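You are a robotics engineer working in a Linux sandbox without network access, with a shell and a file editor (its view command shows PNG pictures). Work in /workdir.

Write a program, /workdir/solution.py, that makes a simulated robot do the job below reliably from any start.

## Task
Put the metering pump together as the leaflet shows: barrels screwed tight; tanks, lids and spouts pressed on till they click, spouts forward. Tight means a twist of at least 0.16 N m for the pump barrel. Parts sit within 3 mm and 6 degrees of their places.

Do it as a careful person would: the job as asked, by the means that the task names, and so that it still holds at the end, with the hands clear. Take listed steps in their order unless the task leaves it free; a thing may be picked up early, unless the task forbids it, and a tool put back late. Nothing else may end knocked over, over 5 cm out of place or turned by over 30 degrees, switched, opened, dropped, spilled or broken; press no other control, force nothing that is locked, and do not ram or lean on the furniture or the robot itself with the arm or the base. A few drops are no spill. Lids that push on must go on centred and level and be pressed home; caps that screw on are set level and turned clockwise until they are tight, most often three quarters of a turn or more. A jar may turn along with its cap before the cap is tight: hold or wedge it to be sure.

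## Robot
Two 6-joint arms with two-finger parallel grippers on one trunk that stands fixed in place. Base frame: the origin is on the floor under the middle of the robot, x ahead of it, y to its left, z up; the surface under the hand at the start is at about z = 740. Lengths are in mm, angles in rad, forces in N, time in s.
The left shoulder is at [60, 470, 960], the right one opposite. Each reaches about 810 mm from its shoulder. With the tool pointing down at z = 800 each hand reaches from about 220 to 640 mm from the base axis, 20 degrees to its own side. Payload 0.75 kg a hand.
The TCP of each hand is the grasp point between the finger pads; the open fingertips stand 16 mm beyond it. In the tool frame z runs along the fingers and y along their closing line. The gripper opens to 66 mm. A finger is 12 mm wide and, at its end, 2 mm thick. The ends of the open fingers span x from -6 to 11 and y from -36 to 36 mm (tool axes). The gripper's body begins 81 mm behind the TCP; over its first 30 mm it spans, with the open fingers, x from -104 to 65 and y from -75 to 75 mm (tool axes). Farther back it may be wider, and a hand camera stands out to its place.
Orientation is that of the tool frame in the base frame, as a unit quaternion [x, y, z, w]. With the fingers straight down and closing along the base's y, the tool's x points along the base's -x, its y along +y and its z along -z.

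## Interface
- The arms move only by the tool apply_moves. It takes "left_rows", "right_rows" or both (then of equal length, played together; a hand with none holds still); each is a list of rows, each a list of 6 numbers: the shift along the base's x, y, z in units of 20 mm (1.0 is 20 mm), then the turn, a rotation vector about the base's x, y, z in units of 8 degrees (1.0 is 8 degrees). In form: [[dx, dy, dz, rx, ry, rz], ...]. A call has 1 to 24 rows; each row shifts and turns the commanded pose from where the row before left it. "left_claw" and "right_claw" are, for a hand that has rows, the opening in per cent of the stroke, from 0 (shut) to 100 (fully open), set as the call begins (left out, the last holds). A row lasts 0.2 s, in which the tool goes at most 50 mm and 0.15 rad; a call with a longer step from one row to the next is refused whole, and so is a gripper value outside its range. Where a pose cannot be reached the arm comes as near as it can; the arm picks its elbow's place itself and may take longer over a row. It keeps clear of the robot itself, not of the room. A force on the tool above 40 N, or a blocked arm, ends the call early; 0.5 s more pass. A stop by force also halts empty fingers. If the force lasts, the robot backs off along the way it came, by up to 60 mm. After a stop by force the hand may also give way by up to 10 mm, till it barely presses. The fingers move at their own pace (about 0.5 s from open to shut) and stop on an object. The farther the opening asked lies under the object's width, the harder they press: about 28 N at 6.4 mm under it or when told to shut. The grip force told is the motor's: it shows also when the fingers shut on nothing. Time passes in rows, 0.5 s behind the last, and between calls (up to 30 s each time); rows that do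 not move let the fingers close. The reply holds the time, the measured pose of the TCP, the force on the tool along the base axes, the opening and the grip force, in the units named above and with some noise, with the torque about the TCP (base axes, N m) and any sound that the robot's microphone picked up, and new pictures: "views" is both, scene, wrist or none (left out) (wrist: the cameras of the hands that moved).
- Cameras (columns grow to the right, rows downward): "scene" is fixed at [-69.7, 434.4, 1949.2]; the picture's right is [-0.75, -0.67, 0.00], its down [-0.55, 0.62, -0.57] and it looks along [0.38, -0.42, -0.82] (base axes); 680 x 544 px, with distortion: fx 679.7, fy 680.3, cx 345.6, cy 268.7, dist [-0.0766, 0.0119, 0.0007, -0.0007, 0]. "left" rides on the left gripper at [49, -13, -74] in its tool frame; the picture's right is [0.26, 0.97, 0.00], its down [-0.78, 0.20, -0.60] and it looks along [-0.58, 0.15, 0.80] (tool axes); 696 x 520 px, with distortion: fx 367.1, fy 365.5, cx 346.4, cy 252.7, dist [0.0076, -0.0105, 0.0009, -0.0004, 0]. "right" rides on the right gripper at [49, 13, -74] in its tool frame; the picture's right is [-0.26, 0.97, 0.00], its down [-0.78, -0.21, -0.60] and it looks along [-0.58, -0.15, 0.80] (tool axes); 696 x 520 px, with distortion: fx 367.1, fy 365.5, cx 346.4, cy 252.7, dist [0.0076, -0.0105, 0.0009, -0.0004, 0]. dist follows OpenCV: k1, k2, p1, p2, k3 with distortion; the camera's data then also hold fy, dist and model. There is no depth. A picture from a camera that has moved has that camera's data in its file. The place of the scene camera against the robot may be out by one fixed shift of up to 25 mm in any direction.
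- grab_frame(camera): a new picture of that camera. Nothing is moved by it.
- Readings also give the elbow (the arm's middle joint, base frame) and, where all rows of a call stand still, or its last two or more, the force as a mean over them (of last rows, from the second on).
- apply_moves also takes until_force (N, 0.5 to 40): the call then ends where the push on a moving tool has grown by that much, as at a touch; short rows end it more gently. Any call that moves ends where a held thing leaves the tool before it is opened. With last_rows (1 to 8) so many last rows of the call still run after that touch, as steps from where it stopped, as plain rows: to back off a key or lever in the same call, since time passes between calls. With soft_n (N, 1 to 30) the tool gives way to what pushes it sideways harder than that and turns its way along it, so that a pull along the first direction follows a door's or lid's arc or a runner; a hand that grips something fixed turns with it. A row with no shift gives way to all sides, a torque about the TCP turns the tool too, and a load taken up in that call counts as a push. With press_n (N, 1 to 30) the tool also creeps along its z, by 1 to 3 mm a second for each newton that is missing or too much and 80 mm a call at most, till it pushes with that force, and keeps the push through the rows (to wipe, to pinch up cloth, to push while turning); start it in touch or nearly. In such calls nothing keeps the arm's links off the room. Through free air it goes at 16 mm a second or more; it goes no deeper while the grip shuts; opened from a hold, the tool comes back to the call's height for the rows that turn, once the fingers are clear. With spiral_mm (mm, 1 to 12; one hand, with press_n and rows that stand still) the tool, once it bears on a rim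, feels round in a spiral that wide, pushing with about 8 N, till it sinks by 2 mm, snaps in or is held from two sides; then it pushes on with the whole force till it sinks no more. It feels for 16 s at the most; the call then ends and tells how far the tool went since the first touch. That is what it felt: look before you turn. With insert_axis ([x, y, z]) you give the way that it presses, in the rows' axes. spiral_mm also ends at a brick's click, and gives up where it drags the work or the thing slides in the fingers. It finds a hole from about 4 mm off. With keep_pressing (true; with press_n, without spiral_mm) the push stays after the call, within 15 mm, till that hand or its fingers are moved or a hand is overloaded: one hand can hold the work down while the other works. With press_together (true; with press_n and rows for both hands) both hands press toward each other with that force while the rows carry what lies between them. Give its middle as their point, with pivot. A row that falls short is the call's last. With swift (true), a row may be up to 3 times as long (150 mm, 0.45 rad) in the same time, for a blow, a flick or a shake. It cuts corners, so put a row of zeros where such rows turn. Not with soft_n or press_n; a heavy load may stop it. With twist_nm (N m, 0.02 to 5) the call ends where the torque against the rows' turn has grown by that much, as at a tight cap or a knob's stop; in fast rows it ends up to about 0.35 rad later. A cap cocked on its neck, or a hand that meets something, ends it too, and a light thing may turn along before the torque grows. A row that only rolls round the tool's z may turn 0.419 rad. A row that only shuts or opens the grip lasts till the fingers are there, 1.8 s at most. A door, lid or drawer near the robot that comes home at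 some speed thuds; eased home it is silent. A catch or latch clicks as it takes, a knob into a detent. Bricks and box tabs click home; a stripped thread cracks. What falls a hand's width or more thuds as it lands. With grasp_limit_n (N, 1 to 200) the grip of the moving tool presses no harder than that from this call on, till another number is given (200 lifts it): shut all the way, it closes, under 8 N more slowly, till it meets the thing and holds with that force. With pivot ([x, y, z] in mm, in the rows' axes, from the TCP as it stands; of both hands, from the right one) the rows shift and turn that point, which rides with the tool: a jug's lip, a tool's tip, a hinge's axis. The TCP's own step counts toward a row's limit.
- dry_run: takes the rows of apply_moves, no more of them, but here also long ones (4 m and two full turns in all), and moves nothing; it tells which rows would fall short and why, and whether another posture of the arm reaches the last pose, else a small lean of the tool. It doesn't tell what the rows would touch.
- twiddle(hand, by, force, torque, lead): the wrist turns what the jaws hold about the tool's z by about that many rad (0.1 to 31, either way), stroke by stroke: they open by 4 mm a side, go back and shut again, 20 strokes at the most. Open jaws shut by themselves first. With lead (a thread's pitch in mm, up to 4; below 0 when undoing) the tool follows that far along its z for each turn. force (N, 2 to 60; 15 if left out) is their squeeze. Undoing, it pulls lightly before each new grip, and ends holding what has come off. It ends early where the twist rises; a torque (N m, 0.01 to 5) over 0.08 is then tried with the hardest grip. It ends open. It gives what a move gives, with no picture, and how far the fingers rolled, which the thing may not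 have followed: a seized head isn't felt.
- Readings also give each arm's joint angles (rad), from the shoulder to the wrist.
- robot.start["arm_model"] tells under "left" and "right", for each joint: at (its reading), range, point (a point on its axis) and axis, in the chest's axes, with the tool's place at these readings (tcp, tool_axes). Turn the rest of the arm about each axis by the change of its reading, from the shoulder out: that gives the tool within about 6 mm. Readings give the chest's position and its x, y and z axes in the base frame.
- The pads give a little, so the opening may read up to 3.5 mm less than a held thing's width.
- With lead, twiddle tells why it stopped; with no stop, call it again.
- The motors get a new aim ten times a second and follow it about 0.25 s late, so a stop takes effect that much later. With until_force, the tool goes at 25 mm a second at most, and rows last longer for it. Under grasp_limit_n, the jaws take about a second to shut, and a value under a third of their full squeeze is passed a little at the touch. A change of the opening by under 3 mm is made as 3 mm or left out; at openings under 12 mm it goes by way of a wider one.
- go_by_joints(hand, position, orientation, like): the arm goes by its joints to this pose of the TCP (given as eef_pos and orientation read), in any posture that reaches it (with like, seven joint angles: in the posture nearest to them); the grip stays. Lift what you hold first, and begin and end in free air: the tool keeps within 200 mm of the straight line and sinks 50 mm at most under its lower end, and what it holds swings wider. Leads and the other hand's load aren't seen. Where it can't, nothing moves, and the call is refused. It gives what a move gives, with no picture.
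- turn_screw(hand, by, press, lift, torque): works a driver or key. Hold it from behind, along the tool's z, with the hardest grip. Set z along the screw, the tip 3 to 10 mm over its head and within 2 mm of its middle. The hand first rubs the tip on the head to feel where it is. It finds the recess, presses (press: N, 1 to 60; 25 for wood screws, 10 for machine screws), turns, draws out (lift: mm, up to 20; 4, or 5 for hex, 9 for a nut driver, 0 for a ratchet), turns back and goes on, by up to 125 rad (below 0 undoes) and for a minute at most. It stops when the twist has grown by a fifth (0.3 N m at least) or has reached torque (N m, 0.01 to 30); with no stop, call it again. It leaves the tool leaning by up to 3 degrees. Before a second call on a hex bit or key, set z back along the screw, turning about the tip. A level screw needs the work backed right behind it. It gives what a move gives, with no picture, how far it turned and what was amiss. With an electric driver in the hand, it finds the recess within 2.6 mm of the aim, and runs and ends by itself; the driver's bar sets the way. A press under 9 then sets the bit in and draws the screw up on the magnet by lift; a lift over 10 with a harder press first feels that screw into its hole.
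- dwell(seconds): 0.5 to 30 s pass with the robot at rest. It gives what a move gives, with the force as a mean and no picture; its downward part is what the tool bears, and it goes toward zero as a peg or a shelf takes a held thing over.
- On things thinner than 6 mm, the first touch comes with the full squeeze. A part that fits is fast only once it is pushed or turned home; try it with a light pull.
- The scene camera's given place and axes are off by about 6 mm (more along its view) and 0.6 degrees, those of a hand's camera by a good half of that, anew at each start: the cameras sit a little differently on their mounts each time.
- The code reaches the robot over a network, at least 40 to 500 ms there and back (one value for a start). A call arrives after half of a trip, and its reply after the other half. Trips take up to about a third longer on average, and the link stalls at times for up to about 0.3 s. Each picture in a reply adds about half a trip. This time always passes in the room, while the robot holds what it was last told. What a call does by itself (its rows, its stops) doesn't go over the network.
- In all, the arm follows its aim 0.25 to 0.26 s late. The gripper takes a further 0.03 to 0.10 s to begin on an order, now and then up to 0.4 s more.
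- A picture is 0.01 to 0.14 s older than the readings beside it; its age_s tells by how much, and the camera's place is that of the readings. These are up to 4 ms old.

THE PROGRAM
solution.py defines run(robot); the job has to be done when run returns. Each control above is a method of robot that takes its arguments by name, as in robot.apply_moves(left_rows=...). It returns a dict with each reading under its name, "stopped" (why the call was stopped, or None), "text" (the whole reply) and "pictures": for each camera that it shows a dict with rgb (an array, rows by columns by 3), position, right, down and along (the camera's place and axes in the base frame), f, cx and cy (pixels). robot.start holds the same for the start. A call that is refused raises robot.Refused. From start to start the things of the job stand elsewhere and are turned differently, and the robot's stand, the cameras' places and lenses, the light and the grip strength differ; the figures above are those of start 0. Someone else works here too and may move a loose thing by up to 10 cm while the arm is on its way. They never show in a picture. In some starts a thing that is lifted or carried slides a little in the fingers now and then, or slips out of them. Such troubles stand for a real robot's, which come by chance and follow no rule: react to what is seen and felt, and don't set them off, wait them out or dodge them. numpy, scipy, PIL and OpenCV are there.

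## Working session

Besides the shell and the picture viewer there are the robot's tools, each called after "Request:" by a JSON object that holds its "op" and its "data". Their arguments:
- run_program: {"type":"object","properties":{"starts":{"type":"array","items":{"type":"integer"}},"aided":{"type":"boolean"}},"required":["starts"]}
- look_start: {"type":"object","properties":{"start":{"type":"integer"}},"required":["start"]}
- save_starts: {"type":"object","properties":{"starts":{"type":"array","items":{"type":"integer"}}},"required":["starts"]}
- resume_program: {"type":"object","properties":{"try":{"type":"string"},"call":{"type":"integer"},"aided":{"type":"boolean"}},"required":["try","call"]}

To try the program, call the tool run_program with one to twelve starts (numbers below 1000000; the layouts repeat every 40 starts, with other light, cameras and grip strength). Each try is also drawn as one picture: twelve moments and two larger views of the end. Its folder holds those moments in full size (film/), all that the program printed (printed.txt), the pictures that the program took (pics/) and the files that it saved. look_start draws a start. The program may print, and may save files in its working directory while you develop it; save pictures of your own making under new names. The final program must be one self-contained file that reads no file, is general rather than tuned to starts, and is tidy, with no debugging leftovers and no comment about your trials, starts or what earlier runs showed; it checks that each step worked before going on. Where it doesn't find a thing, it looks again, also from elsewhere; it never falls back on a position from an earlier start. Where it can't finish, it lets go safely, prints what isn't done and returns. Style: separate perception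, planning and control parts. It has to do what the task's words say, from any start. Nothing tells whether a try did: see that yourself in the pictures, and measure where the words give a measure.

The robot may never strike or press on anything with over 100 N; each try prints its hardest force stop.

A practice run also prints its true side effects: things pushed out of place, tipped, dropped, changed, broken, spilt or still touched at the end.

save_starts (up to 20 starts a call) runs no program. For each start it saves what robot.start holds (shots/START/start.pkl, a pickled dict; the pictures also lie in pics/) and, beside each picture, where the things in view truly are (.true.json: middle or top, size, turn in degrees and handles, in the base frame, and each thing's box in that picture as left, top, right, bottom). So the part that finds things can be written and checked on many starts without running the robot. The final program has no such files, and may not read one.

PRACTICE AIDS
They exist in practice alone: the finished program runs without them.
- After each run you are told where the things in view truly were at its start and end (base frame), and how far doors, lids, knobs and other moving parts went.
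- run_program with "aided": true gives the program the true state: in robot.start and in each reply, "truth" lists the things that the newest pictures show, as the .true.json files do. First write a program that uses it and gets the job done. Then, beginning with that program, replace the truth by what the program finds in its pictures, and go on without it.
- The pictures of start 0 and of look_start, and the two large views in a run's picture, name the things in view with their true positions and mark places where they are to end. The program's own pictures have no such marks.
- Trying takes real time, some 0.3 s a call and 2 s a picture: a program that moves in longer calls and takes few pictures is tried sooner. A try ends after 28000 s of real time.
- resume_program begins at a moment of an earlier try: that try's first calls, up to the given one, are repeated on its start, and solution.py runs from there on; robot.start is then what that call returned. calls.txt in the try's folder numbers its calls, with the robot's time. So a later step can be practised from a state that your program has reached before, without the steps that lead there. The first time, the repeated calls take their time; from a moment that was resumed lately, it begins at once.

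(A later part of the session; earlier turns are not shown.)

```bash
cd /workdir && cat src/a_geometry.py src/b2_kit.py src/c2_world.py src/d2_tracking.py src/e_kinematics.py
```

```text
import copy
import functools
import itertools
import math
from dataclasses import dataclass, replace
from operator import itemgetter

import cv2
import numpy as np
from scipy.optimize import least_squares
from scipy.spatial import ConvexHull
from scipy.spatial.transform import Rotation

# =============================================================================================
# Geometry
# =============================================================================================

X, Y, Z = np.eye(3)
DOWN = np.diag([-1.0, 1.0, -1.0])


def unit(v):
    return v / (np.linalg.norm(v, axis=-1, keepdims=True) + 1e-12)


def rot_y(angle):
    c, s = math.cos(angle), math.sin(angle)
    return np.array([[c, 0, s], [0, 1, 0], [-s, 0, c]])


def rot_z(angle):
    c, s = math.cos(angle), math.sin(angle)
    return np.array([[c, -s, 0], [s, c, 0], [0, 0, 1]])


def from_rotvec(v):
    return cv2.Rodrigues(np.array(v, float))[0]


def to_rotvec(R):
    sine = np.array([R[2, 1] - R[1, 2], R[0, 2] - R[2, 0], R[1, 0] - R[0, 1]]) / 2
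    angle = math.atan2(math.hypot(*sine), (R.trace() - 1) / 2)
    return sine / np.sinc(angle / math.pi) if angle < 3 else Rotation.from_matrix(R).as_rotvec()


def align(a, b):
    """The smallest rotation that takes direction a to direction b."""
    axis = np.cross(a, b)
    if np.linalg.norm(axis) < 1e-9:
        return np.eye(3) if a @ b > 0 else from_rotvec(unit(np.cross(a, [0.6, 0.8, 0])) * math.pi)
    return from_rotvec(unit(axis) * math.atan2(np.linalg.norm(axis), a @ b))


def wrap(angle):
    return (angle + math.pi) % (2 * math.pi) - math.pi


def pose(p=(0, 0, 0), R=None):
    T = np.eye(4)
    T[:3, 3] = p
    if R is not None:
        T[:3, :3] = R
    return T


def inverse(T):
    return pose(-T[:3, :3].T @ T[:3, 3], T[:3, :3].T)


def move(T, points):
    return np.asarray(points) @ T[:3, :3].T + T[:3, 3]


def shifted(T, shift):
    return pose(T[:3, 3] + shift, T[:3, :3])


def turned(T, R, pivot):
    return pose(pivot + R @ (T[:3, 3] - pivot), R @ T[:3, :3])


def displaced(T, step):
    """T shifted by step[:3] and turned about its own origin by step[3:], both in outer axes."""
    return pose(T[:3, 3] + step[:3], from_rotvec(step[3:]) @ T[:3, :3])


def difference(T, start):
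    """The step for which displaced(start, step) is T."""
    return np.r_[T[:3, 3] - start[:3, 3], to_rotvec(T[:3, :3] @ start[:3, :3].T)]


def tilt_of(T):
    return math.acos(min(1.0, max(-1.0, T[2, 2])))


def yaw_of(T):
    return math.atan2(T[1, 0] - T[0, 1], T[0, 0] + T[1, 1])


def ramp(x, low, high):
    return np.clip((x - low) / (high - low), 0, 1)


TRACE=[] #dev
def trace(*a): [f(*a) for f in TRACE] #dev
from b_shapes import *

PLATE_TOP, TABLE_TOP = 30.0, -10.0
SIDES = {BLUE: 1, RED: -1}
BOSS, SPIGOT, NIPPLE = np.array([-18.0, 45.0]), np.array([52.0, 45.0]), np.array([-68.0, 20.5])


def base_shape():
    rods = []
    for colour, boss_mark, boss, spigot_mark, spigot in ((BLUE, 21.3, 11.8, 30.8, 11.55), (RED, 19.3, 9.95, 24.75, 9.8)):
        side = [1, SIDES[colour]]
        rods += stack([(30, 30.1, boss_mark, colour), (30, 39.5, boss, BRASS)], BOSS * side)
        rods += stack([(30, 30.1, spigot_mark, colour), (30, 40.7, spigot, BRASS)], SPIGOT * side)
        rods += stack([(30, 40, 3.9, BRASS)], NIPPLE * side)
    return Shape(rods, [((-83.6, -83.4, 6.6), (86.3, 83.4, 30), GREY), ((-95, -100, 0), (95, 100, 6.6), BLACK)])


BASE = base_shape()
BOARD = Shape(boxes=[((-135, -440, TABLE_TOP), (205, 440, 0), GREEN)])
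TABLE = Shape(boxes=[((-400, -900, TABLE_TOP - 30), (600, 900, TABLE_TOP), GREY)])
LEAFLET = Shape(boxes=[((0, -210, 0), (2, 210, 282), WHITE)])
LEAFLET_ROOM = Shape(boxes=[((0, -450, 0), (2, 450, 282), UNKNOWN)])     # stands in till it is found
LEAFLET_LEAN = math.radians(20)
HEADROOM = 95.0     # no loose part stands higher


@dataclass(eq=False)
class Kind:
    """A kind of thing. Its frame has the origin in the middle of its foot and z along its axis."""
    name: str
    family: str
    colour: int             # by which it is looked for
    shape: Shape
    grips: tuple = ()       # (height on the axis, width there, depth beyond the TCP)
    seat: float = 0.0       # height of its foot over the foot of what it goes on
    entry: float = 0.0      # how far over its seat it meets the rim of its socket
    catch: float = 0.0      # how far over its seat the thread or the catch stops it
    ups: tuple = (Z, X, -Z)     # its directions that can point up when it rests
    round: bool = True

    def resting(self, up, step=15):
        """Its poses at rest on level ground at the origin, with a direction up, for each turn that differs."""
        R = align(up, Z)
        middle = R @ self.shape.centre * [1, 1, 0] if up[2] == 0 else 0 * Z
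        level = pose(-middle - Z * (self.shape.surface @ R[2]).min(), R)
        angles = [0] if self.round and up[2] else np.radians(np.arange(0, 360, step))
        return [pose(R=rot_z(angle)) @ level for angle in angles]


def barrel(name, colour, radius, bore):
    shape = Shape(stack([(0, 11, radius + 2.1, colour), (11, 57.5, radius, colour), (57.5, 57.6, bore, BLACK)]))
    return Kind(name, "barrel", colour, shape, [(44, 2 * radius, 3), (32, 2 * radius, 6)], PLATE_TOP, 9.5, 4.7)


def tank(name, colour, radius):
    shape = Shape(stack([(0, 13.6, radius, colour), (13.6, 94.2, radius, WHITE), (94.2, 94.3, radius - 3.1, UNKNOWN)]))
    return Kind(name, "tank", colour, shape, [(72, 2 * radius, 3), (56, 2 * radius, 6)], PLATE_TOP, 10.7, 1)


def lid(name, colour, radius):
    shape = Shape(stack([(0, 6.5, radius - 5.5, colour), (6.5, 16.5, radius, colour), (16.5, 19, radius - 1.8, colour)]))
    return Kind(name, "lid", colour, shape, [(13, 2 * radius, 9)], 89, 6, 3)


def piston(name, colour, radius):
    shape = Shape(stack([(0, 0.8, radius - 1, colour), (0.8, 3.7, radius, colour), (3.7, 5.8, radius, BLACK),
                         (5.8, 14.8, radius, colour), (14.8, 16.9, radius, BLACK), (16.9, 20.5, radius, colour),
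                         (20.5, 21.5, radius - 1, colour), (21.5, 60, 3.9, GREY), (60, 73.5, 5.9, colour),
                         (73.5, 90, 2.93, GREY), (90, 91, 1.93, GREY)]))
    return Kind(name, "piston", colour, shape, [(67, 12, 6)], 10.6, 47.4, ups=(Z, X))


def strainer():
    shape = Shape(stack([(0, 13, 5.8, BRASS), (13, 29.4, 5.8, GREY), (29.4, 32.6, 5.8, BRASS)]))
    return Kind("strainer", "strainer", BRASS, shape, [(27, 12, 8), (24, 12, 12), (22, 12, 15.5)], PLATE_TOP, 10.7)


def yoke():
    holes = [rod for side in (1, -1) for rod in stack([(14.6, 14.7, 3.66, BLACK)], (0, 44.6 * side))]
    shape = Shape(stack([(14.6, 26, 7, BLACK), (26, 36.8, 16.6, BLACK), (36.8, 39.5, 15, BLACK)]) + holes,
                  [((-10.7, -57.4, 0), (10.7, 57.4, 14.3), GREEN), ((-10.7, -57.4, 14.3), (10.7, 57.4, 14.6), GREY)])
    return Kind("yoke", "yoke", BLACK, shape, [(31, 34, 7)], 74, 17, round=False)


def spout():
    tube = [(-out, 0, height) for out, height in
            ((0, 23.7), (0, 55), (3.1, 62.3), (10.5, 65.4), (41.4, 65.4), (46, 63.5), (47.9, 58.9), (47.9, 49.7))]
    shape = Shape(stack([(0, 23.7, 9.85, BLACK)]) + [(a, b, 3, GREY) for a, b in zip(tube, tube[1:])])
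    return Kind("spout", "spout", BLACK, shape, [(15, 20, 7), (44, 6, 4)], PLATE_TOP, 10, 1.5, (Z, Y, -Y), False)


STRAINER, YOKE, SPOUT = strainer(), yoke(), spout()
THREAD_PITCH = 1.5
CLICKING = ("tank", "lid", "spout")
RACK = Kind("rack", "rack", WOOD, Shape(boxes=[((-22.3, -115, 0), (22.3, 115, 12), WOOD)]), ups=(Z,), round=False)
PEG = Kind("peg", "peg", WOOD, Shape(stack([(0, 12, 3.9, WOOD)])), ups=(Z,))
LEAFLET_STEPS = [
    [barrel("blue barrel", BLUE, 16.25, 9.95), barrel("red barrel", RED, 14.25, 7.45)],
    [STRAINER, STRAINER],
    [tank("resin tank", BLUE, 28), tank("hardener tank", RED, 22)],
    [lid("blue lid", BLUE, 28.8), lid("red lid", RED, 22.8)],
    [piston("blue piston", BLUE, 9), piston("red piston", RED, 6.45)],
    [YOKE],
    [SPOUT, SPOUT]]
from c_vision import *
# =============================================================================================
# What is known of the table
# =============================================================================================


@dataclass(eq=False)
class Part:
    kind: Kind
    pose: np.ndarray = None     # None while it is in a hand or has not been found
    side: int = None            # where on the pump it has been mounted: 1 left, -1 right, 0 middle
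    last: np.ndarray = None     # where it was when it went missing

    @property
    def body(self):
        return self.kind.shape, self.pose

    @property
    def centre(self):
        return move(self.pose, self.kind.shape.centre)

    @property
    def mounted(self):
        return self.side is not None

    def lose(self):
        self.last, self.pose, self.side = self.centre, None, None


class World:
    """Poses are in the frame that the pump base had when it was first seen."""

    def __init__(self):
        self.base, self.base_astray = pose(), False
        self.leaflet = (LEAFLET_ROOM, pose([205, 0, TABLE_TOP], rot_y(LEAFLET_LEAN)))
        self.parts = [Part(kind) for step in LEAFLET_STEPS for kind in step]
        self.holders = []       # the rack and the pegs

    def bodies(self, *without):
        placed = [part.body for part in self.parts + self.holders if part.pose is not None and part not in without]
        return [(BASE, self.base), (BOARD, pose()), (TABLE, pose()), self.leaflet] + placed

    def move_base(self, T):
        for part in self.parts:
            if part.mounted:
                part.pose = T @ inverse(self.base) @ part.pose
        self.base = T

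    def note_peg(self, part):
        """A spout that stands on the board has a peg in it."""
        if part.kind is SPOUT and tilt_of(part.pose) < 0.1 and abs(part.pose[2, 3]) < 4:
            self.holders = [holder for holder in self.holders if np.linalg.norm((holder.pose - part.pose)[:3, 3]) > 15]
            self.holders.append(Part(PEG, pose(part.pose[:3, 3])))

    def supports(self, kind, side):
        """The mounted parts that a part goes on; none for one that goes on the base."""
        below = {"lid": "tank", "piston": "barrel", "yoke": "piston"}.get(kind.family)
        return [part for part in self.parts if part.mounted and part.kind.family == below and side in (0, part.side)]

    def seat(self, kind, side):
        """The pose in which a part is home."""
        supports = self.supports(kind, side)
        if not supports:
            socket = {"barrel": BOSS, "spout": NIPPLE}.get(kind.family, SPIGOT)
            return self.base @ pose([*socket * [1, side], kind.seat])
        mouths = [move(part.pose, Z * (kind.seat + kind.entry)) for part in supports]
        across = (mouths[0] - mouths[1]) * supports[0].side if len(mouths) > 1 else self.base[:3, 1]
        return pose(np.mean(mouths, 0) - Z * kind.entry, rot_z(math.atan2(-across[0], across[1])))

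    def open_steps(self):
        """The parts that are still missing on the pump, step by step of the leaflet, as (kind, side)."""
        done = [(part.kind, part.side) for part in self.parts]
        steps = [[task for task in zip(step, (1, -1) if len(step) > 1 else (0,)) if task not in done]
                 for step in LEAFLET_STEPS]
        return [step for step in steps if step]
from d_finding import *
# =============================================================================================
# Perception: keeping track of things in single views
# =============================================================================================


def refit(view, part, others, shift, turn):
    """Fits a part near its known pose. Gives the fit, and its merit if enough of the part should show."""
    fit = fit_pose([view], part.kind.shape, part.pose, spread(shift, turn), others, (16, 10, 6, 4, 3, 3))
    merit = fit.share * math.sqrt(likeness([view], part.kind, fit.pose, others))
    shows = fit.expected > 12 and view.sees(view.project(part.centre))
    trace('   refit',part.kind.name,round(merit,2),round(fit.share,2),round(fit.expected),shows,difference(fit.pose,part.pose)*[1,1,1,57,57,57]) #dev
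    return fit, merit if shows else None


def fit_base(view, start, others, doubt):
    """Fits the pump base near a pose that is known to about doubt (mm); None if it is not there."""
    for size, reaches in ((doubt, (8, 5, 3, 3)), (8, (25, 16, 10, 6, 4, 3))):
        fit = fit_pose([view], BASE, start, spread([size, size, doubt / 2], np.array([doubt, doubt, 2 * size]) * 0.13),
                       others, reaches)
        trace('   base',round(fit.share,2),round(fit.found),difference(fit.pose,start)*[1,1,1,57,57,57]) #dev
        if fit.share > 0.45:
            return fit.pose
        if fit.expected < 60:
            return start
    return None


def fit_held(view, shape, start, pads, others):
    """Fits a held part that may have slid down or swung between the pads, whose frame is given.

    Gives the fit and whether the part has left the pose in which it was held.
    """
    closing = pads[:3, 1]
    down = unit(-Z + closing * closing[2])
    frame = pose(pads[:3, 3], np.c_[np.cross(closing, down), closing, down])

    def fit_from(slide, swing, across):
        T = shifted(turned(start, from_rotvec(closing * swing), pads[:3, 3]), down * slide)
        return fit_pose([view], shape, T, spread_about(T, frame, [across, 0.4, 2.5], [0.8, 5 * across, 0.8]), others)

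    def worth(fit):
        return fit.found * fit.share

    steady = fit_from(0, 0, 0.5)
    trials = [(slide, 0) for slide in range(0, 30, 5)] + list(itertools.product((0, 12), (-0.45, -0.2, 0.2, 0.45)))
    moved = max((fit_from(*trial, 1.2) for trial in trials), key=worth)
    trace('   held',round(steady.share,2),round(steady.found),difference(steady.pose,start)*[1,1,1,57,57,57],'| moved',round(moved.share,2),round(moved.found),difference(moved.pose,start)*[1,1,1,57,57,57]) #dev
    return (moved, True) if worth(moved) > 1.3 * worth(steady) + 2 else (steady, False)


def fit_standing(view, shape, start, height, doubt, others):
    """Fits a held part whose origin is known to be at a height, which tells its distance from the camera."""
    ray = start[:3, 3] - view.eye
    start = shifted(start, ray / ray[2] * (height - start[2, 3]))
    return fit_pose([view], shape, start, spread([1.5, 1.5, doubt], [1.2, 1.2, 1.2]), others)


def outline_near(view, camera, bodies, others, point):
    """How much of some bodies' outlines would show near a point if a view's camera were elsewhere."""
    view, total = copy.copy(view), 0.0
    view.camera = camera
    for shape, T in bodies:
        outline = visible_outline(view, shape, T, [body for body in others if body[1] is not T])
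        total += outline.weight @ np.exp(-0.5 * ((move(T, outline.points) - point) ** 2).sum(1) / 35 ** 2)
    return total
from d2_tracking import *
# =============================================================================================
# Kinematics and its calibration
# =============================================================================================

UPPER_ARM, FOREARM, HAND, ELBOW_KINK = 305.8, 300.0, 199.7, 0.196
LOWEST = np.array([-2.9, -1.7, 0.46, -2.9, 0.26, -2.9])      # joint ranges, clear of singular postures
HIGHEST = np.array([2.9, 1.22, 2.75, 2.9, 2.05, 2.9])
JOINT_SIGNS = {"left": np.array([-1, 1, 1, -1, 1, -1]), "right": np.ones(6)}


def arm_chain(q):
    """The joints' points and axes and the tool's pose, from the shoulder."""
    R = rot_z(q[0])
    axes = [Z, R[:, 1], R[:, 1]]
    elbow = R @ rot_y(q[1] + ELBOW_KINK)[:, 2] * UPPER_ARM
    R = R @ rot_y(q[1] + q[2])
    wrist = elbow + R[:, 2] * FOREARM
    R = R @ rot_z(q[3])
    axes += [R[:, 2], R[:, 1]]
    R = R @ rot_y(q[4]) @ rot_z(q[5])
    return np.array([0 * Z, 0 * Z, elbow, wrist, wrist, wrist]), np.array([*axes, R[:, 2]]), \
        pose(wrist + R[:, 2] * HAND, R)


def jacobian(q):
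    points, axes, tool = arm_chain(q)
    return np.vstack([np.cross(axes, tool[:3, 3] - points).T, axes.T])


def weight_torques(q):
    """What the arm's own weight puts on each joint (N mm)."""
    points, axes, tool = arm_chain(q)
    torques = np.zeros(6)
    for joints, weight, centre in ((2, 7.85, points[2] * 2 / 3), (3, 7.36, 0.4 * points[2] + 0.6 * points[3]),
                                   (6, 7.36, move(tool, [-5, 0, -120]))):
        torques[:joints] -= weight * np.cross(axes, centre - points)[:joints, 2]
    return torques


def arm_joints(tools):
    """Joint angles for one or many tool poses from the shoulder; nan where out of reach."""
    wrist = tools[..., :3, 3] - tools[..., :3, 2] * HAND
    azimuth, radius = np.arctan2(wrist[..., 1], wrist[..., 0]), np.hypot(wrist[..., 0], wrist[..., 1])
    cosine = ((wrist ** 2).sum(-1) - UPPER_ARM ** 2 - FOREARM ** 2) / (2 * UPPER_ARM * FOREARM)
    bend = np.arccos(np.where(cosine < 1, cosine, np.nan))
    lean = np.arctan2(radius, wrist[..., 2]) - np.arctan2(FOREARM * np.sin(bend), UPPER_ARM + FOREARM * cosine)
    ca, sa, cs, ss = np.cos(azimuth), np.sin(azimuth), np.cos(lean + bend), np.sin(lean + bend)
    forearm = np.stack([np.stack(axis, -1) for axis in
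                        ((ca * cs, sa * cs, -ss), (-sa, ca, 0 * ca), (ca * ss, sa * ss, cs))], -2)
    M = forearm @ tools[..., :3, :3]
    return np.stack([azimuth, lean - ELBOW_KINK, bend + ELBOW_KINK, np.arctan2(M[..., 1, 2], M[..., 0, 2]),
                     np.arccos(np.clip(M[..., 2, 2], -1, 1)), np.arctan2(M[..., 2, 1], -M[..., 2, 0])], -1)


def in_range(q):
    return ((q > LOWEST) & (q < HIGHEST)).all(-1)


class Kinematics:
    """Where an arm's tool and camera truly are for its joint readings, learnt from views of the base.

    The world is the pump base's frame, with its origin on the board under the base's middle.
    """

    DOUBT = np.r_[0.01, 0.01, 0.01, 0.05, 0.05, 0.05,      # joint offsets
                  40, 40, 10, 0.01, 0.01, 0.1,             # the shoulder's pose
                  0.7, 0.4, 0.7, 0.006, 0.006, 0.004]      # the camera's mount

    def __init__(self, shoulder, mount):
        self.given, self.errors, self.sightings = (shoulder, mount), np.zeros(18), []
        self.offsets, self.shoulder, self.mount = self._model(self.errors)

    def _model(self, errors):
        return errors[:6], displaced(self.given[0], errors[6:12]), displaced(pose(), errors[12:]) @ self.given[1]

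    def tool(self, q):
        return self.shoulder @ arm_chain(q + self.offsets)[2]

    def camera(self, q):
        return self.tool(q) @ self.mount

    def links(self, q):
        """The places of the shoulder, the elbow and the wrist."""
        return move(self.shoulder, arm_chain(q + self.offsets)[0][1:4])

    def solve(self, tools):
        return arm_joints(inverse(self.shoulder) @ tools) - self.offsets

    def learn(self, q, base_from_camera, information):
        noise = 4 * np.linalg.inv(information) + np.linalg.inv(spread(0.2, 0.05))
        self.sightings.append((q, base_from_camera, np.linalg.cholesky(np.linalg.inv(noise)).T))
        self.errors = self.DOUBT * least_squares(self._misfit, self.errors / self.DOUBT, loss="soft_l1",
                                                 f_scale=2.5, max_nfev=8).x
        self.offsets, self.shoulder, self.mount = self._model(self.errors)

    def _misfit(self, scaled):
        offsets, shoulder, mount = self._model(scaled * self.DOUBT)
        return np.concatenate([scaled] + [
            weight @ difference(shoulder @ arm_chain(q + offsets)[2] @ mount @ base, pose())
            for q, base, weight in self.sightings])
```

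```bash
cd /workdir && cat src/f_space.py src/f2_plan.py
```

```text
from e_kinematics import *
# =============================================================================================
# Planning: clearance and paths
# =============================================================================================


def box_corners(low, high):
    return np.array(list(itertools.product(*zip(low, high))), float)


class Hulls:
    """Convex pieces of the hand's half with y above 0; the other half is their mirror image."""

    def __init__(self, pieces):
        planes = [np.unique(ConvexHull(corners).equations.round(4), axis=0) for corners in pieces]
        self.corners, self.planes = np.vstack(pieces), np.vstack(planes)
        self.starts = np.cumsum([0] + [len(p) for p in planes[:-1]])

    def distance(self, points):
        beyond = self.planes[:, :3] @ points.T + self.planes[:, 3:]
        return np.maximum.reduceat(beyond, self.starts).min(initial=np.inf)


FINGERS = Hulls([*FINGER, np.array([(-34, 7, -62), (27, 9, -55), (27, 26, -55), (-28, 26, -62),
                                    *box_corners((-24, 10, -81), (22, 30, -80))])])
PALM = Hulls([box_corners((-23, -75, -104), (23, 75, -78)),
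              box_corners((-30, -28, -215), (28, 28, -100)),
              np.vstack([box_corners((44, -25, -94), (66, 25, -72)), box_corners((20, -8, -108), (24, 8, -92))]),
              np.vstack([box_corners((-104, -24, -135), (-60, 24, -86)), box_corners((-26, -18, -152), (-22, 18, -122))])])
FOREARM_RADIUS = 38.0


def hand_distances(points, opening):
    """How far points in tool axes are from the fingers and from the rest of the hand."""
    points = points[(np.abs(points - [-20, 0, -100]) < [130, 115, 155]).all(1)]
    points[:, 1] = np.abs(points[:, 1])
    return FINGERS.distance(points - Y * opening / 2), PALM.distance(points)


class Space:
    """The things that a hand has to keep clear of."""

    FAR = 35.0

    def __init__(self, bodies):
        self.points = np.vstack([move(T, shape.surface) for shape, T in bodies])
        boxes = [(inverse(T), low, high) for shape, T in bodies for low, high in zip(shape.low, shape.high)]
        self.frames, self.low, self.high = (np.reshape([box[k] for box in boxes], size)
                                            for k, size in enumerate(((-1, 4, 4), (-1, 3), (-1, 3))))

    def _box_distance(self, points):
        local = self.frames[:, :3, :3] @ points.T + self.frames[:, :3, 3:]
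        return np.maximum(self.low[..., None] - local, local - self.high[..., None]).max(1).min(initial=np.inf)

    def hand_clearances(self, tool, opening):
        """Clearance of the fingers and of the rest of the hand."""
        distances = hand_distances(move(inverse(tool), self.points), opening)
        corners = FINGERS.corners + Y * opening / 2
        corners = np.vstack([corners, corners * [1, -1, 1]]), PALM.corners
        return [min(d, self._box_distance(move(tool, c)), self.FAR) for d, c in zip(distances, corners)]

    def part_clearance(self, shape, T):
        local = move(inverse(T), self.points)
        local = local[((local - shape.centre) ** 2).sum(1) < (shape.bound + self.FAR) ** 2]
        return min(shape.distance(local).min(initial=self.FAR), self._box_distance(move(T, shape.surface[::2])))

    def forearm_clearance(self, elbow, wrist):
        span, out = elbow - wrist, self.points - wrist
        along = np.clip(out @ span / (span @ span), 0, 1)
        return min(np.linalg.norm(out - along[:, None] * span, axis=1).min(),
                   self._box_distance(wrist[None])) - FOREARM_RADIUS

    def clearance(self, kinematics, q, opening, load=None, floor=-np.inf):
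        """Clearance of the arm in a posture, also over a floor; load is a held shape and its pose in tool axes."""
        tool = kinematics.tool(q)
        outermost = [PALM.corners, [(0, side * opening / 2, 16) for side in (1, -1)]]
        gaps = [*self.hand_clearances(tool, opening), self.forearm_clearance(*kinematics.links(q)[1:])]
        if load:
            outermost.append(move(load[1], load[0].surface[::4]))
            gaps.append(self.part_clearance(load[0], tool @ load[1]))
        return min(*gaps, move(tool, np.vstack(outermost))[:, 2].min() - floor)

    def lift(self, shape, T, least):
        """How far straight up a shape has to go to be clear."""
        return next((up for up in np.arange(least, 70, 4) if self.part_clearance(shape, shifted(T, Z * up)) > 8), least)


def line(kinematics, start, end, step=8.0):
    """Postures along the straight way between two tool poses; None if it leaves the arm's reach."""
    change = difference(end, start)
    count = int(max(np.linalg.norm(change[:3]), 200 * np.linalg.norm(change[3:])) / step) + 1
    path = kinematics.solve(np.array([displaced(start, change * (k + 1) / count) for k in range(count)]))
    return path if in_range(path).all() and np.abs(np.diff(path, axis=0)).max(initial=0) < 0.5 else None


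def sweep(start, end, step=35.0):
    """Postures between two postures, about a step (mm) apart at the hand."""
    count = int(np.linalg.norm((end - start) * [600, 600, 450, 220, 220, 200]) / step) + 1
    return np.linspace(start, end, count + 1)[1:]


def route(kinematics, space, start, end, opening, load=None):
    """Postures to sweep through for a clear way from start to end, over all loose parts if it can be; or None."""

    def gap(q, floor=-np.inf):
        return space.clearance(kinematics, q, opening, load, floor)

    def clear(first, last, margin, floor=-np.inf):
        return all(gap(q, floor) > margin for q in sweep(first, last, 15.0)[:-1])

    def exits(q):
        """Ways out of a posture, up or back, with what they cost."""
        tool, margin, found = kinematics.tool(q), min(gap(q) - 3, 12), [(0, q)]
        inward = unit((kinematics.shoulder - tool)[:3, 3] * [1, 1, 0])
        for way, extra in ((Z, 0), (-tool[:3, 2], 20), (unit(Z + inward / 2), 30), (unit(Z + inward), 40), (inward, 80)):
            last = q
            for distance in (40, 80, 120, 160, 210):
                via = kinematics.solve(shifted(tool, way * distance))
                if not (in_range(via) and clear(last, via, margin) and gap(via) > margin):
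                    break
                found.append((distance + extra, via))
                last = via
        return found

    if min(gap(start, HEADROOM), gap(end, HEADROOM)) > 20 and clear(start, end, 20, HEADROOM):
        return [end]
    ends = exits(start), exits(end)
    for margin, floor in ((20, HEADROOM), (20, -np.inf), (11, -np.inf)):
        pairs = itertools.product(*([way for way in ways if gap(way[1], floor) > margin] for ways in ends))
        for (out, first), (back, last) in sorted(pairs, key=lambda pair: pair[0][0] + pair[1][0])[:150]:
            if clear(first, last, margin, floor):
                return [first] * (out > 0) + [last] + [end] * (back > 0)
    return None


def hand_attitudes(azimuths, pitches):
    """Tool axes that lean from straight down by each pitch toward each azimuth."""
    return np.array([rot_z(azimuth) @ rot_y(-pitch) @ DOWN for azimuth in azimuths for pitch in pitches])


def posture_cost(q):
    """Low for postures in the middle of the ranges, with the wrist little twisted."""
    cost = 0.5 * q[..., 3] ** 2 + 0.12 * q[..., 5] ** 2 + 3 * ramp(-q[..., 4], -0.7, -0.2) ** 2 + 3 * ramp(-q[..., 2], -0.85, -0.4) ** 2
    return np.where(in_range(q), cost, np.inf)


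def viewpoint(kinematics, space, target, distance, opening, load=None, turn=0.0, pitch=0.0):
    """A clear posture from which the camera sees a target beside the fingers; or None.

    The hand is as nearly as it can be turned and pitched as asked against the arm's plane.
    """
    out = target - kinematics.shoulder[:3, 3]
    turns, pitches = np.radians(np.arange(-120, 121, 15)), np.radians(np.arange(-30, 61, 7.5))
    tools = np.tile(pose(), (len(turns) * len(pitches), 1, 1))
    tools[:, :3, :3] = hand_attitudes(math.atan2(out[1], out[0]) + turns, pitches)
    spot = move(kinematics.mount, unit(np.array([0, -0.33, 1])) * distance)
    tools[:, :3, 3] = target - tools[:, :3, :3] @ spot
    postures = kinematics.solve(tools)
    cost = 0.3 * posture_cost(postures) + (2 * (turns[:, None] - turn) ** 2 + 6 * (pitches - pitch) ** 2).ravel()
    for k in np.argsort(cost)[:np.isfinite(cost).sum()]:
        if space.clearance(kinematics, postures[k], opening, load, HEADROOM) > 24:
            return postures[k]
    return None
from f_space import *
# =============================================================================================
# Planning: grasps and transfers
# =============================================================================================

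FULL_OPENING, PAD_MIDDLE = 66.0, 2.5
TURNS = np.array([pose(R=rot_z(angle)) for angle in np.radians(np.arange(0, 360, 15))])


@dataclass(eq=False)
class Grasp:
    tool: np.ndarray        # in the part's frame
    pads: np.ndarray        # where they press, in tool axes
    width: float
    opening: float          # of the fingers on their way to and from the part
    back: float             # how far the open hand has to draw back to be clear of the part
    cost: float

    def standoff(self, tool):
        return tool @ pose(-Z * self.back)


@dataclass(eq=False)
class Station:
    """Where a part can be taken or left, in any of some poses that are as good as one another."""
    poses: np.ndarray
    lift: float             # how far straight up the part has to go from there
    swing: float = 0.0      # how far clockwise the hand has to be able to turn it there
    cost: float = 0.0
    side: int = None        # of the pump, if this is a seat
    peg: Part = None

    def stages(self, part_poses, grasp_tools):
        """The tool's poses while it holds the part here."""
        tools = part_poses @ grasp_tools
        turns = np.linspace(0, -self.swing, 4)[1:] if self.swing else []
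        return [tools, pose(Z * self.lift) @ tools] + [part_poses @ pose(R=rot_z(a)) @ grasp_tools for a in turns]


def same_poses(kind, T):
    """The poses that cannot be told from one."""
    return T @ (TURNS if kind.round else TURNS[::12] if kind is YOKE else TURNS[:1])


def seat_station(world, part, side):
    kind, seat = part.kind, world.seat(part.kind, side)
    lift = Space(world.bodies(part)).lift(kind.shape, seat, kind.entry + 9)
    return Station(same_poses(kind, seat), lift, math.radians(45) * (kind.family == "barrel"), side=side)


def rest_stations(world, part, upright):
    """Where a part can be left for a while: on a peg, or on the free board, also lying if it is not upright."""
    kind, space = part.kind, Space(world.bodies(part))
    stations = [Station((peg.pose @ turn)[None], 24, cost=3, peg=peg) for peg in world.holders for turn in TURNS[::2]
                if kind is SPOUT and peg.kind is PEG]
    attitudes = [] if kind is SPOUT else kind.resting(Z, 30 if kind.round else 20)[:9]
    spots = [(x, y, attitudes) for x in range(-117, 180, 32) for y in range(-288, 289, 32)]
    if not upright:
        spots += [(x, y, kind.resting(kind.ups[1], 30)) for x in range(-70, 150, 70) for y in range(-315, 316, 70)]
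    for x, y, attitudes in spots:
        for T in (shifted(attitude, [x, y, 0]) for attitude in attitudes):
            if (np.abs(move(T, kind.shape.surface)[:, :2] - [35, 0]) < [160, 430]).all():
                stations.append(Station(same_poses(kind, T), 20, cost=2 + (tilt_of(T) > 1 or kind.family == "piston")))
    return [station for station in stations
            if space.part_clearance(kind.shape, shifted(station.poses[0], Z * (30 if station.peg else 19))) > 13.5]


def way_back(points, width):
    """An opening, and a distance to draw back, that free the hand from a part's points; or None."""
    for opening in np.minimum(width + np.array([14, 22, 30]), FULL_OPENING):
        for back in range(0, 130, 10):
            gap = min(hand_distances(points + Z * back, opening))
            if gap > 18:
                return opening, back
            if gap < 3.5:
                break
    return None


@functools.cache
def grasps_of(kind):
    """Ways to take a part, with the fingers closing across its axis. The camera sees best from below."""
    azimuths = [0] if kind.round else np.radians(np.arange(0, 360, 15))
    pitches = np.radians([*range(-170, 181, 10), 35, 45, 55] if kind.round else [-45, -30, -15, 0, 15, 25, 35, 42, 50, 60, 75, 90, 110])
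    grasps = []
    for rank, (height, width, depth) in enumerate(kind.grips):
        pads = np.array([PAD_MIDDLE, 0, depth])
        for attitude in hand_attitudes(azimuths, pitches):
            tool = pose(Z * height - attitude @ pads, attitude)
            points = move(inverse(tool), kind.shape.surface)
            fingers, palm = hand_distances(points, width)
            if fingers > -0.8 and palm > 6 and (way := way_back(points, width)):
                pitch = math.atan2(-attitude[2, 0], -attitude[2, 2])
                grasps.append(Grasp(tool, pads, width, *way, 0.5 * rank + pitch ** 2 + 1.5 * min(max(-pitch, 0), 0.6)))
    return grasps


def reach_costs(kinematics, station, grasps):
    """For each grasp and each pose of the station, how awkward it is to reach (inf if it cannot be)."""
    stages = station.stages(station.poses[None], np.array([grasp.tool for grasp in grasps])[:, None])
    stages.append(stages[0] @ np.array([pose(-Z * grasp.back) for grasp in grasps])[:, None])
    postures = kinematics.solve(np.array(stages))
    lowest = (stages[0][..., 2, :3] @ PALM.corners.T).min(-1) + stages[0][..., 2, 3]
    steady = (np.abs(postures - postures[0]) < 1.2 + station.swing).all((0, 3))
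    costs = np.full((len(grasps), len(TURNS)), np.inf)
    costs[:, :len(station.poses)] = np.where(steady & (lowest > TABLE_TOP), posture_cost(postures).max(0), np.inf)
    return costs


def crowding_cost(kinematics, space, tools, opening):
    """How tight it is for the hand in some poses (inf if it would touch)."""
    cost = 0.0
    for tool in tools:
        fingers, palm = space.hand_clearances(tool, opening)
        if fingers < 2 or palm < 7 or space.forearm_clearance(*kinematics.links(kinematics.solve(tool))[1:]) < 10:
            return np.inf
        cost = max(cost, ramp(-fingers, -8, 0) + 2 * ramp(-palm, -20, -5))
    return cost


@dataclass
class Visit:
    """An arm with a grasp at a station."""
    arm: object
    grasp: Grasp
    station: Station
    pose: np.ndarray        # of the part

    @property
    def tool(self):
        return self.pose @ self.grasp.tool

    @property
    def tools(self):
        """The poses that the hand goes through here."""
        return self.station.stages(self.pose, self.grasp.tool) + [self.grasp.standoff(self.tool)]

    def clearance(self, space):
        kinematics = self.arm.kinematics
        return min(space.clearance(kinematics, kinematics.solve(tool), self.grasp.opening) for tool in self.tools)


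@dataclass
class Way:
    visits: list            # taking and leaving, in turn
    cost: float


class Transfer:
    """Finds how to bring a part to a goal, setting it down on the way where one grasp will not do."""

    def __init__(self, arms, kind, space, held=None):
        self.space, self.kind, self.held = space, kind, held
        self.grasps = {arm: grasps_of(kind) + ([held[1]] if held and held[0] is arm else []) for arm in arms}
        self.holds = [(arm, grasp) for arm in arms for grasp in self.grasps[arm]]
        self.grasp_costs = np.array([grasp.cost for _, grasp in self.holds])
        self.stations, self.costs, self.best, self.checked = [], [], [], set()

    def plan(self, start, goal, find_rests):
        """The part's best way, or None."""
        self._add([start, goal])
        if self.held:
            self.best[0][:] = [0 if hold == self.held else np.inf for hold in self.holds]
        best = None
        for stops in range(3):
            if best and best.cost < 4.5 * stops:
                break
            if stops == 1:
                self._add(find_rests())
            while (chain := self._cheapest_chain(stops, best.cost if best else np.inf)):
                cost, links = chain
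                if all(self._confirm(*link) for link in links[bool(self.held):]):
                    best = Way([self._visit(*link) for link in links], cost)
                    break
        return best

    def _add(self, stations):
        for station in stations:
            self.stations.append(station)
            self.costs.append(np.vstack([reach_costs(arm.kinematics, station, grasps) for arm, grasps in self.grasps.items()]))
            self.best.append(self.costs[-1].min(1))

    def _cheapest_chain(self, stops, limit):
        """Its cost as far as it is known, and pairs of indices (station, hold) for each taking and leaving."""
        rests = np.array(self.best[2:]).reshape(-1, len(self.holds))
        if stops and not len(rests):
            return None
        to_go, levels = self.best[1] + self.grasp_costs, []
        for _ in range(stops):
            leave = rests + to_go
            arrive = rests + (leave.min(1) + [station.cost for station in self.stations[2:]])[:, None]
            levels.insert(0, (arrive, leave))
            to_go = arrive.min(0) + self.grasp_costs
        hold = (self.best[0] + to_go).argmin()
        cost, links = self.best[0][hold] + to_go[hold], [(0, hold)]
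        for arrive, leave in levels:
            rest = arrive[:, hold].argmin()
            links += [(rest + 2, hold), (rest + 2, hold := leave[rest].argmin())]
        return (cost, links + [(1, hold)]) if cost < limit else None

    def _visit(self, station, hold):
        return Visit(*self.holds[hold], self.stations[station], self.stations[station].poses[self.costs[station][hold].argmin()])

    def _confirm(self, station, hold):
        """Adds the cost of crowding to a visit; true once the cheapest way to make it has been checked."""
        costs = self.costs[station][hold]
        if (station, hold, costs.argmin()) in self.checked:
            return True
        self.checked.add((station, hold, costs.argmin()))
        visit = self._visit(station, hold)
        costs[costs.argmin()] += crowding_cost(visit.arm.kinematics, self.space, visit.tools, visit.grasp.opening)
        self.best[station][hold] = costs.min()
        return False


def plan_way(arms, world, part, goal, held=None, ignoring=(), direct=False):
    """The best way to a goal for a part that stands somewhere or is held by (arm, grasp); or None."""
    kind, space = part.kind, Space(world.bodies(part, *ignoring))
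    now = held[0].tool @ inverse(held[1].tool) if held else part.pose
    start = Station(same_poses(kind, now), space.lift(kind.shape, now, 25))
    return Transfer(arms, kind, space, held).plan(
        start, goal, lambda: [] if direct else rest_stations(world, part, tilt_of(now) < 0.7))


def plan_rest(arms, world, part, near, held=None, suits=lambda station: True):
    """The best way to one of the suitable rests that are nearest to a point; or None."""
    now = held[0].tool @ inverse(held[1].tool) if held else part.pose
    stations = sorted(rest_stations(world, part, tilt_of(now) < 0.7), key=lambda s: np.linalg.norm(s.poses[0, :3, 3] - near))
    ways = (plan_way(arms, world, part, station, held, direct=True) for station in stations if suits(station))
    return min(itertools.islice(filter(None, ways), 20), key=lambda way: way.cost, default=None)


def plan_room(arms, world, part, goal):
    """The loose part that is most in another's way, and a way for it to a rest where it is not; or None."""
    loose = [other for other in world.parts if other is not part and other.pose is not None and not other.mounted
             and other.kind.family != "piston"]
    wanted = plan_way(arms, world, part, goal, ignoring=loose)
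    if not wanted or not loose:
        return None

    def room(shape, T):
        space = Space([(shape, T)])
        return min(min(visit.clearance(space), space.part_clearance(part.kind.shape, visit.pose)) for visit in wanted.visits)

    blocker = min(loose, key=lambda other: room(*other.body))
    way = plan_rest(arms, world, blocker, blocker.centre, suits=lambda s: room(blocker.kind.shape, s.poses[0]) > 30)
    return way and (blocker, way)


def socket_viewpoint(kinematics, view, hover, opening, load, supports, bodies, mouth):
    """A tool pose above or beside a hovering one, from which most of a socket shows past the held part."""
    space, best = Space(bodies), (-np.inf, shifted(hover, 16 * Z))
    out = unit(-hover[:3, 0] * [1, 1, 0])
    for up, ahead, aside in itertools.product((16, 45), (0, -25, 25, -50, 50), (0, -45, 45)):
        shift = ahead * out + aside * np.cross(Z, out)
        tools = [shifted(hover, up * Z + share * shift) for share in (0, 0.5, 1)]
        postures = kinematics.solve(np.array(tools))
        if in_range(postures).all() and min(space.clearance(kinematics, q, opening, load) for q in postures) > 16:
            others = bodies + [(load[0], tools[-1] @ load[1])]
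            shows = outline_near(view, tools[-1] @ kinematics.mount, supports, others, mouth)
            best = max(best, (shows * (1 - (up + np.linalg.norm(shift)) / 170), tools[-1]), key=itemgetter(0))
    return best[1]
```

```bash
cd /workdir && cat runs/014_start15/log.txt; cat runs/014_start20/log.txt; cat dev/rec.py
```

```text
[4] Traceback (most recent call last):
  File "solution.py", line 2250, in run
    try: _run(robot)
         ~~~~^^^^^^^
  File "solution.py", line 2234, in run
    job.assemble()
    ~~~~~~~~~~~~^^
  File "solution.py", line 2154, in assemble
    self.lookout.survey()
    ~~~~~~~~~~~~~~~~~~~^^
  File "solution.py", line 1764, in survey
    self._anchor_world()
    ~~~~~~~~~~~~~~~~~~^^
  File "solution.py", line 1797, in _anchor_world
    for view in self._overviews():
                ~~~~~~~~~~~~~~~^^
  File "solution.py", line 1788, in _overviews
    for picture in (self.robot.grab_frame(camera="scene")["pictures"]["scene"], *pictures.values()):
                    ~~~~~~~~~~~~~~~~~~~~~^^^^^^^^^^^^^^^^
  File "/workdir/dev/rec.py", line 24, in call
    r=getattr(s.robot,name)(**kw); s.dump(name,kw,r); return r
                                   ~~~~~~^^^^^^^^^^^
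  File "/workdir/dev/rec.py", line 17, in dump
    key=(t['name'],t['size'][0]); c=np.array(t['centre'],float); old=s.seen.setdefault(key,[])
                   ~^^^^^^^^
KeyError: 'size'

[4] END t=11 real=8 cpu=1
[4]   overview 0.79 [489. -42. 750.] 0.0
[7]   sighting left 0.9 [-13.     5.56  -6.1    0.06   3.76   4.23]
[9]   sighting left 0.78 [ 4.47 -7.75  3.77 -0.42  2.49  3.64]
[11]   sighting left 0.93 [-3.16  1.59  0.17 -0.37 -0.33 -0.17]
[13]   sighting left 0.8 [-1.25 -0.76 -0.48 -0.06 -0.03 -0.11]
[15]   sighting left 0.85 [-0.2   0.16 -0.12 -0.03  0.02 -0.05]
[17]   sighting left 0.85 [-0.03  0.2  -0.47  0.06 -0.2   0.08]
[29] Traceback (most recent call last):
  File "solution.py", line 2250, in run
    try: _run(robot)
         ~~~~^^^^^^^
  File "solution.py", line 2234, in run
    job.assemble()
    ~~~~~~~~~~~~^^
  File "solution.py", line 2154, in assemble
    self.lookout.survey()
    ~~~~~~~~~~~~~~~~~~~^^
  File "solution.py", line 1766, in survey
    views += self._calibrate(arm) + self._scan(arm, 0)
                                    ~~~~~~~~~~^^^^^^^^
  File "solution.py", line 1832, in _scan
    return [view for x, y in targets if (view := self.hands.look_at(arm, np.array([x, side * y, 20]), 340, turn, 5))]
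                                                 ~~~~~~~~~~~~~~~~~~^^^^^^^^^^^^^^^^^^^^^^^^^^^^^^^^^^^^^^^^^^^^^^^^
  File "solution.py", line 1670, in look_at
    return arm.look()
           ~~~~~~~~^^
  File "solution.py", line 1601, in look
    self._send([[0.0] * 6], views="wrist")
    ~~~~~~~~~~^^^^^^^^^^^^^^^^^^^^^^^^^^^^
  File "solution.py", line 1526, in _send
    self._read(self.robot.apply_moves(**{f"{self.hand}_rows": batch}, **extras))
               ~~~~~~~~~~~~~~~~~~~~~~^^^^^^^^^^^^^^^^^^^^^^^^^^^^^^^^^^^^^^^^^^
  File "/workdir/dev/rec.py", line 24, in call
    r=getattr(s.robot,name)(**kw); s.dump(name,kw,r); return r
                                   ~~~~~~^^^^^^^^^^^
  File "/workdir/dev/rec.py", line 17, in dump
    key=(t['name'],t['size'][0]); c=np.array(t['centre'],float); old=s.seen.setdefault(key,[])
                   ~^^^^^^^^
KeyError: 'size'

[29] END t=68 real=51 cpu=3
"dev only: records calls and views"
import sys,pickle,time,cv2,numpy as np
sys.path.insert(0,'/workdir/src')
np.set_printoptions(precision=2,suppress=True,linewidth=200)
class Recorder:
    def __init__(s,robot): s.robot=robot; s.Refused=robot.Refused; s.truth=robot.start.get('truth'); s.start=robot.start; s.f=open('calls.pkl','wb'); s.n=0; s.t=0; s.seen={}; s.log=None; s.B=None; s.dump('start',{},robot.start)
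    def dump(s,name,kw,r):
        d=dict(r); d['pictures']={c:{**p,'rgb':cv2.imencode('.png',np.ascontiguousarray(p['rgb']))[1]} for c,p in r.get('pictures',{}).items()}
        pickle.dump((name,kw,d),s.f); s.f.flush(); s.n+=1
        s.t=r.get('t',s.t)
        if r.get('truth') and d['pictures']:
            s.truth=r['truth']
            for t in s.truth:
                if t['name']=='pump base' and s.B is None: s.B=np.r_[t['centre'][:2],750]
            new=[]
            for t in s.truth:
                key=(t['name'],t['size'][0]); c=np.array(t['centre'],float); old=s.seen.setdefault(key,[])
                if not any(np.abs(c-o).max()<1.5 and abs(t['tilt']-tl)<2 for o,tl in old[-6:]):
                    old.append((c,t['tilt']))
                    if s.B is not None and s.n>40: new.append(f"{t['name']} {(c-s.B).astype(int).tolist()} foot {t['foot_top_z'][0]-750} tilt {t['tilt']} yaw {t['yaw']:.0f}")
            if new and s.log: s.log('      TRUTH','; '.join(new))
    def __getattr__(s,name):
        def call(**kw):
            r=getattr(s.robot,name)(**kw); s.dump(name,kw,r); return r
        return call
def load(path):
    out=[]
    with open(path,'rb') as f:
        while True:
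            try: out.append(pickle.load(f))
            except (EOFError,pickle.UnpicklingError): return out
def decode(d):
    return {**d,'pictures':{c:{**p,'rgb':cv2.imdecode(p['rgb'],1)} for c,p in d['pictures'].items()}}
class Replay:
    class Refused(Exception): pass
    class End(BaseException): pass
    def __init__(s,run): s.calls=load(f'/workdir/runs/{run}/calls.pkl'); s.start=decode(s.calls[0][2]); s.n=1; s.truth=s.start.get('truth')
    def __getattr__(s,name):
        def call(**kw):
            if s.n>=len(s.calls): raise s.End()
            n,k,d=s.calls[s.n]; s.n+=1
            if n!=name or set(k)!=set(kw): print('DIVERGED at',s.n-1,n,list(k),name,list(kw)); raise s.End()
            if d.get('truth'): s.truth=d['truth']
            return decode(d)
        return call
```

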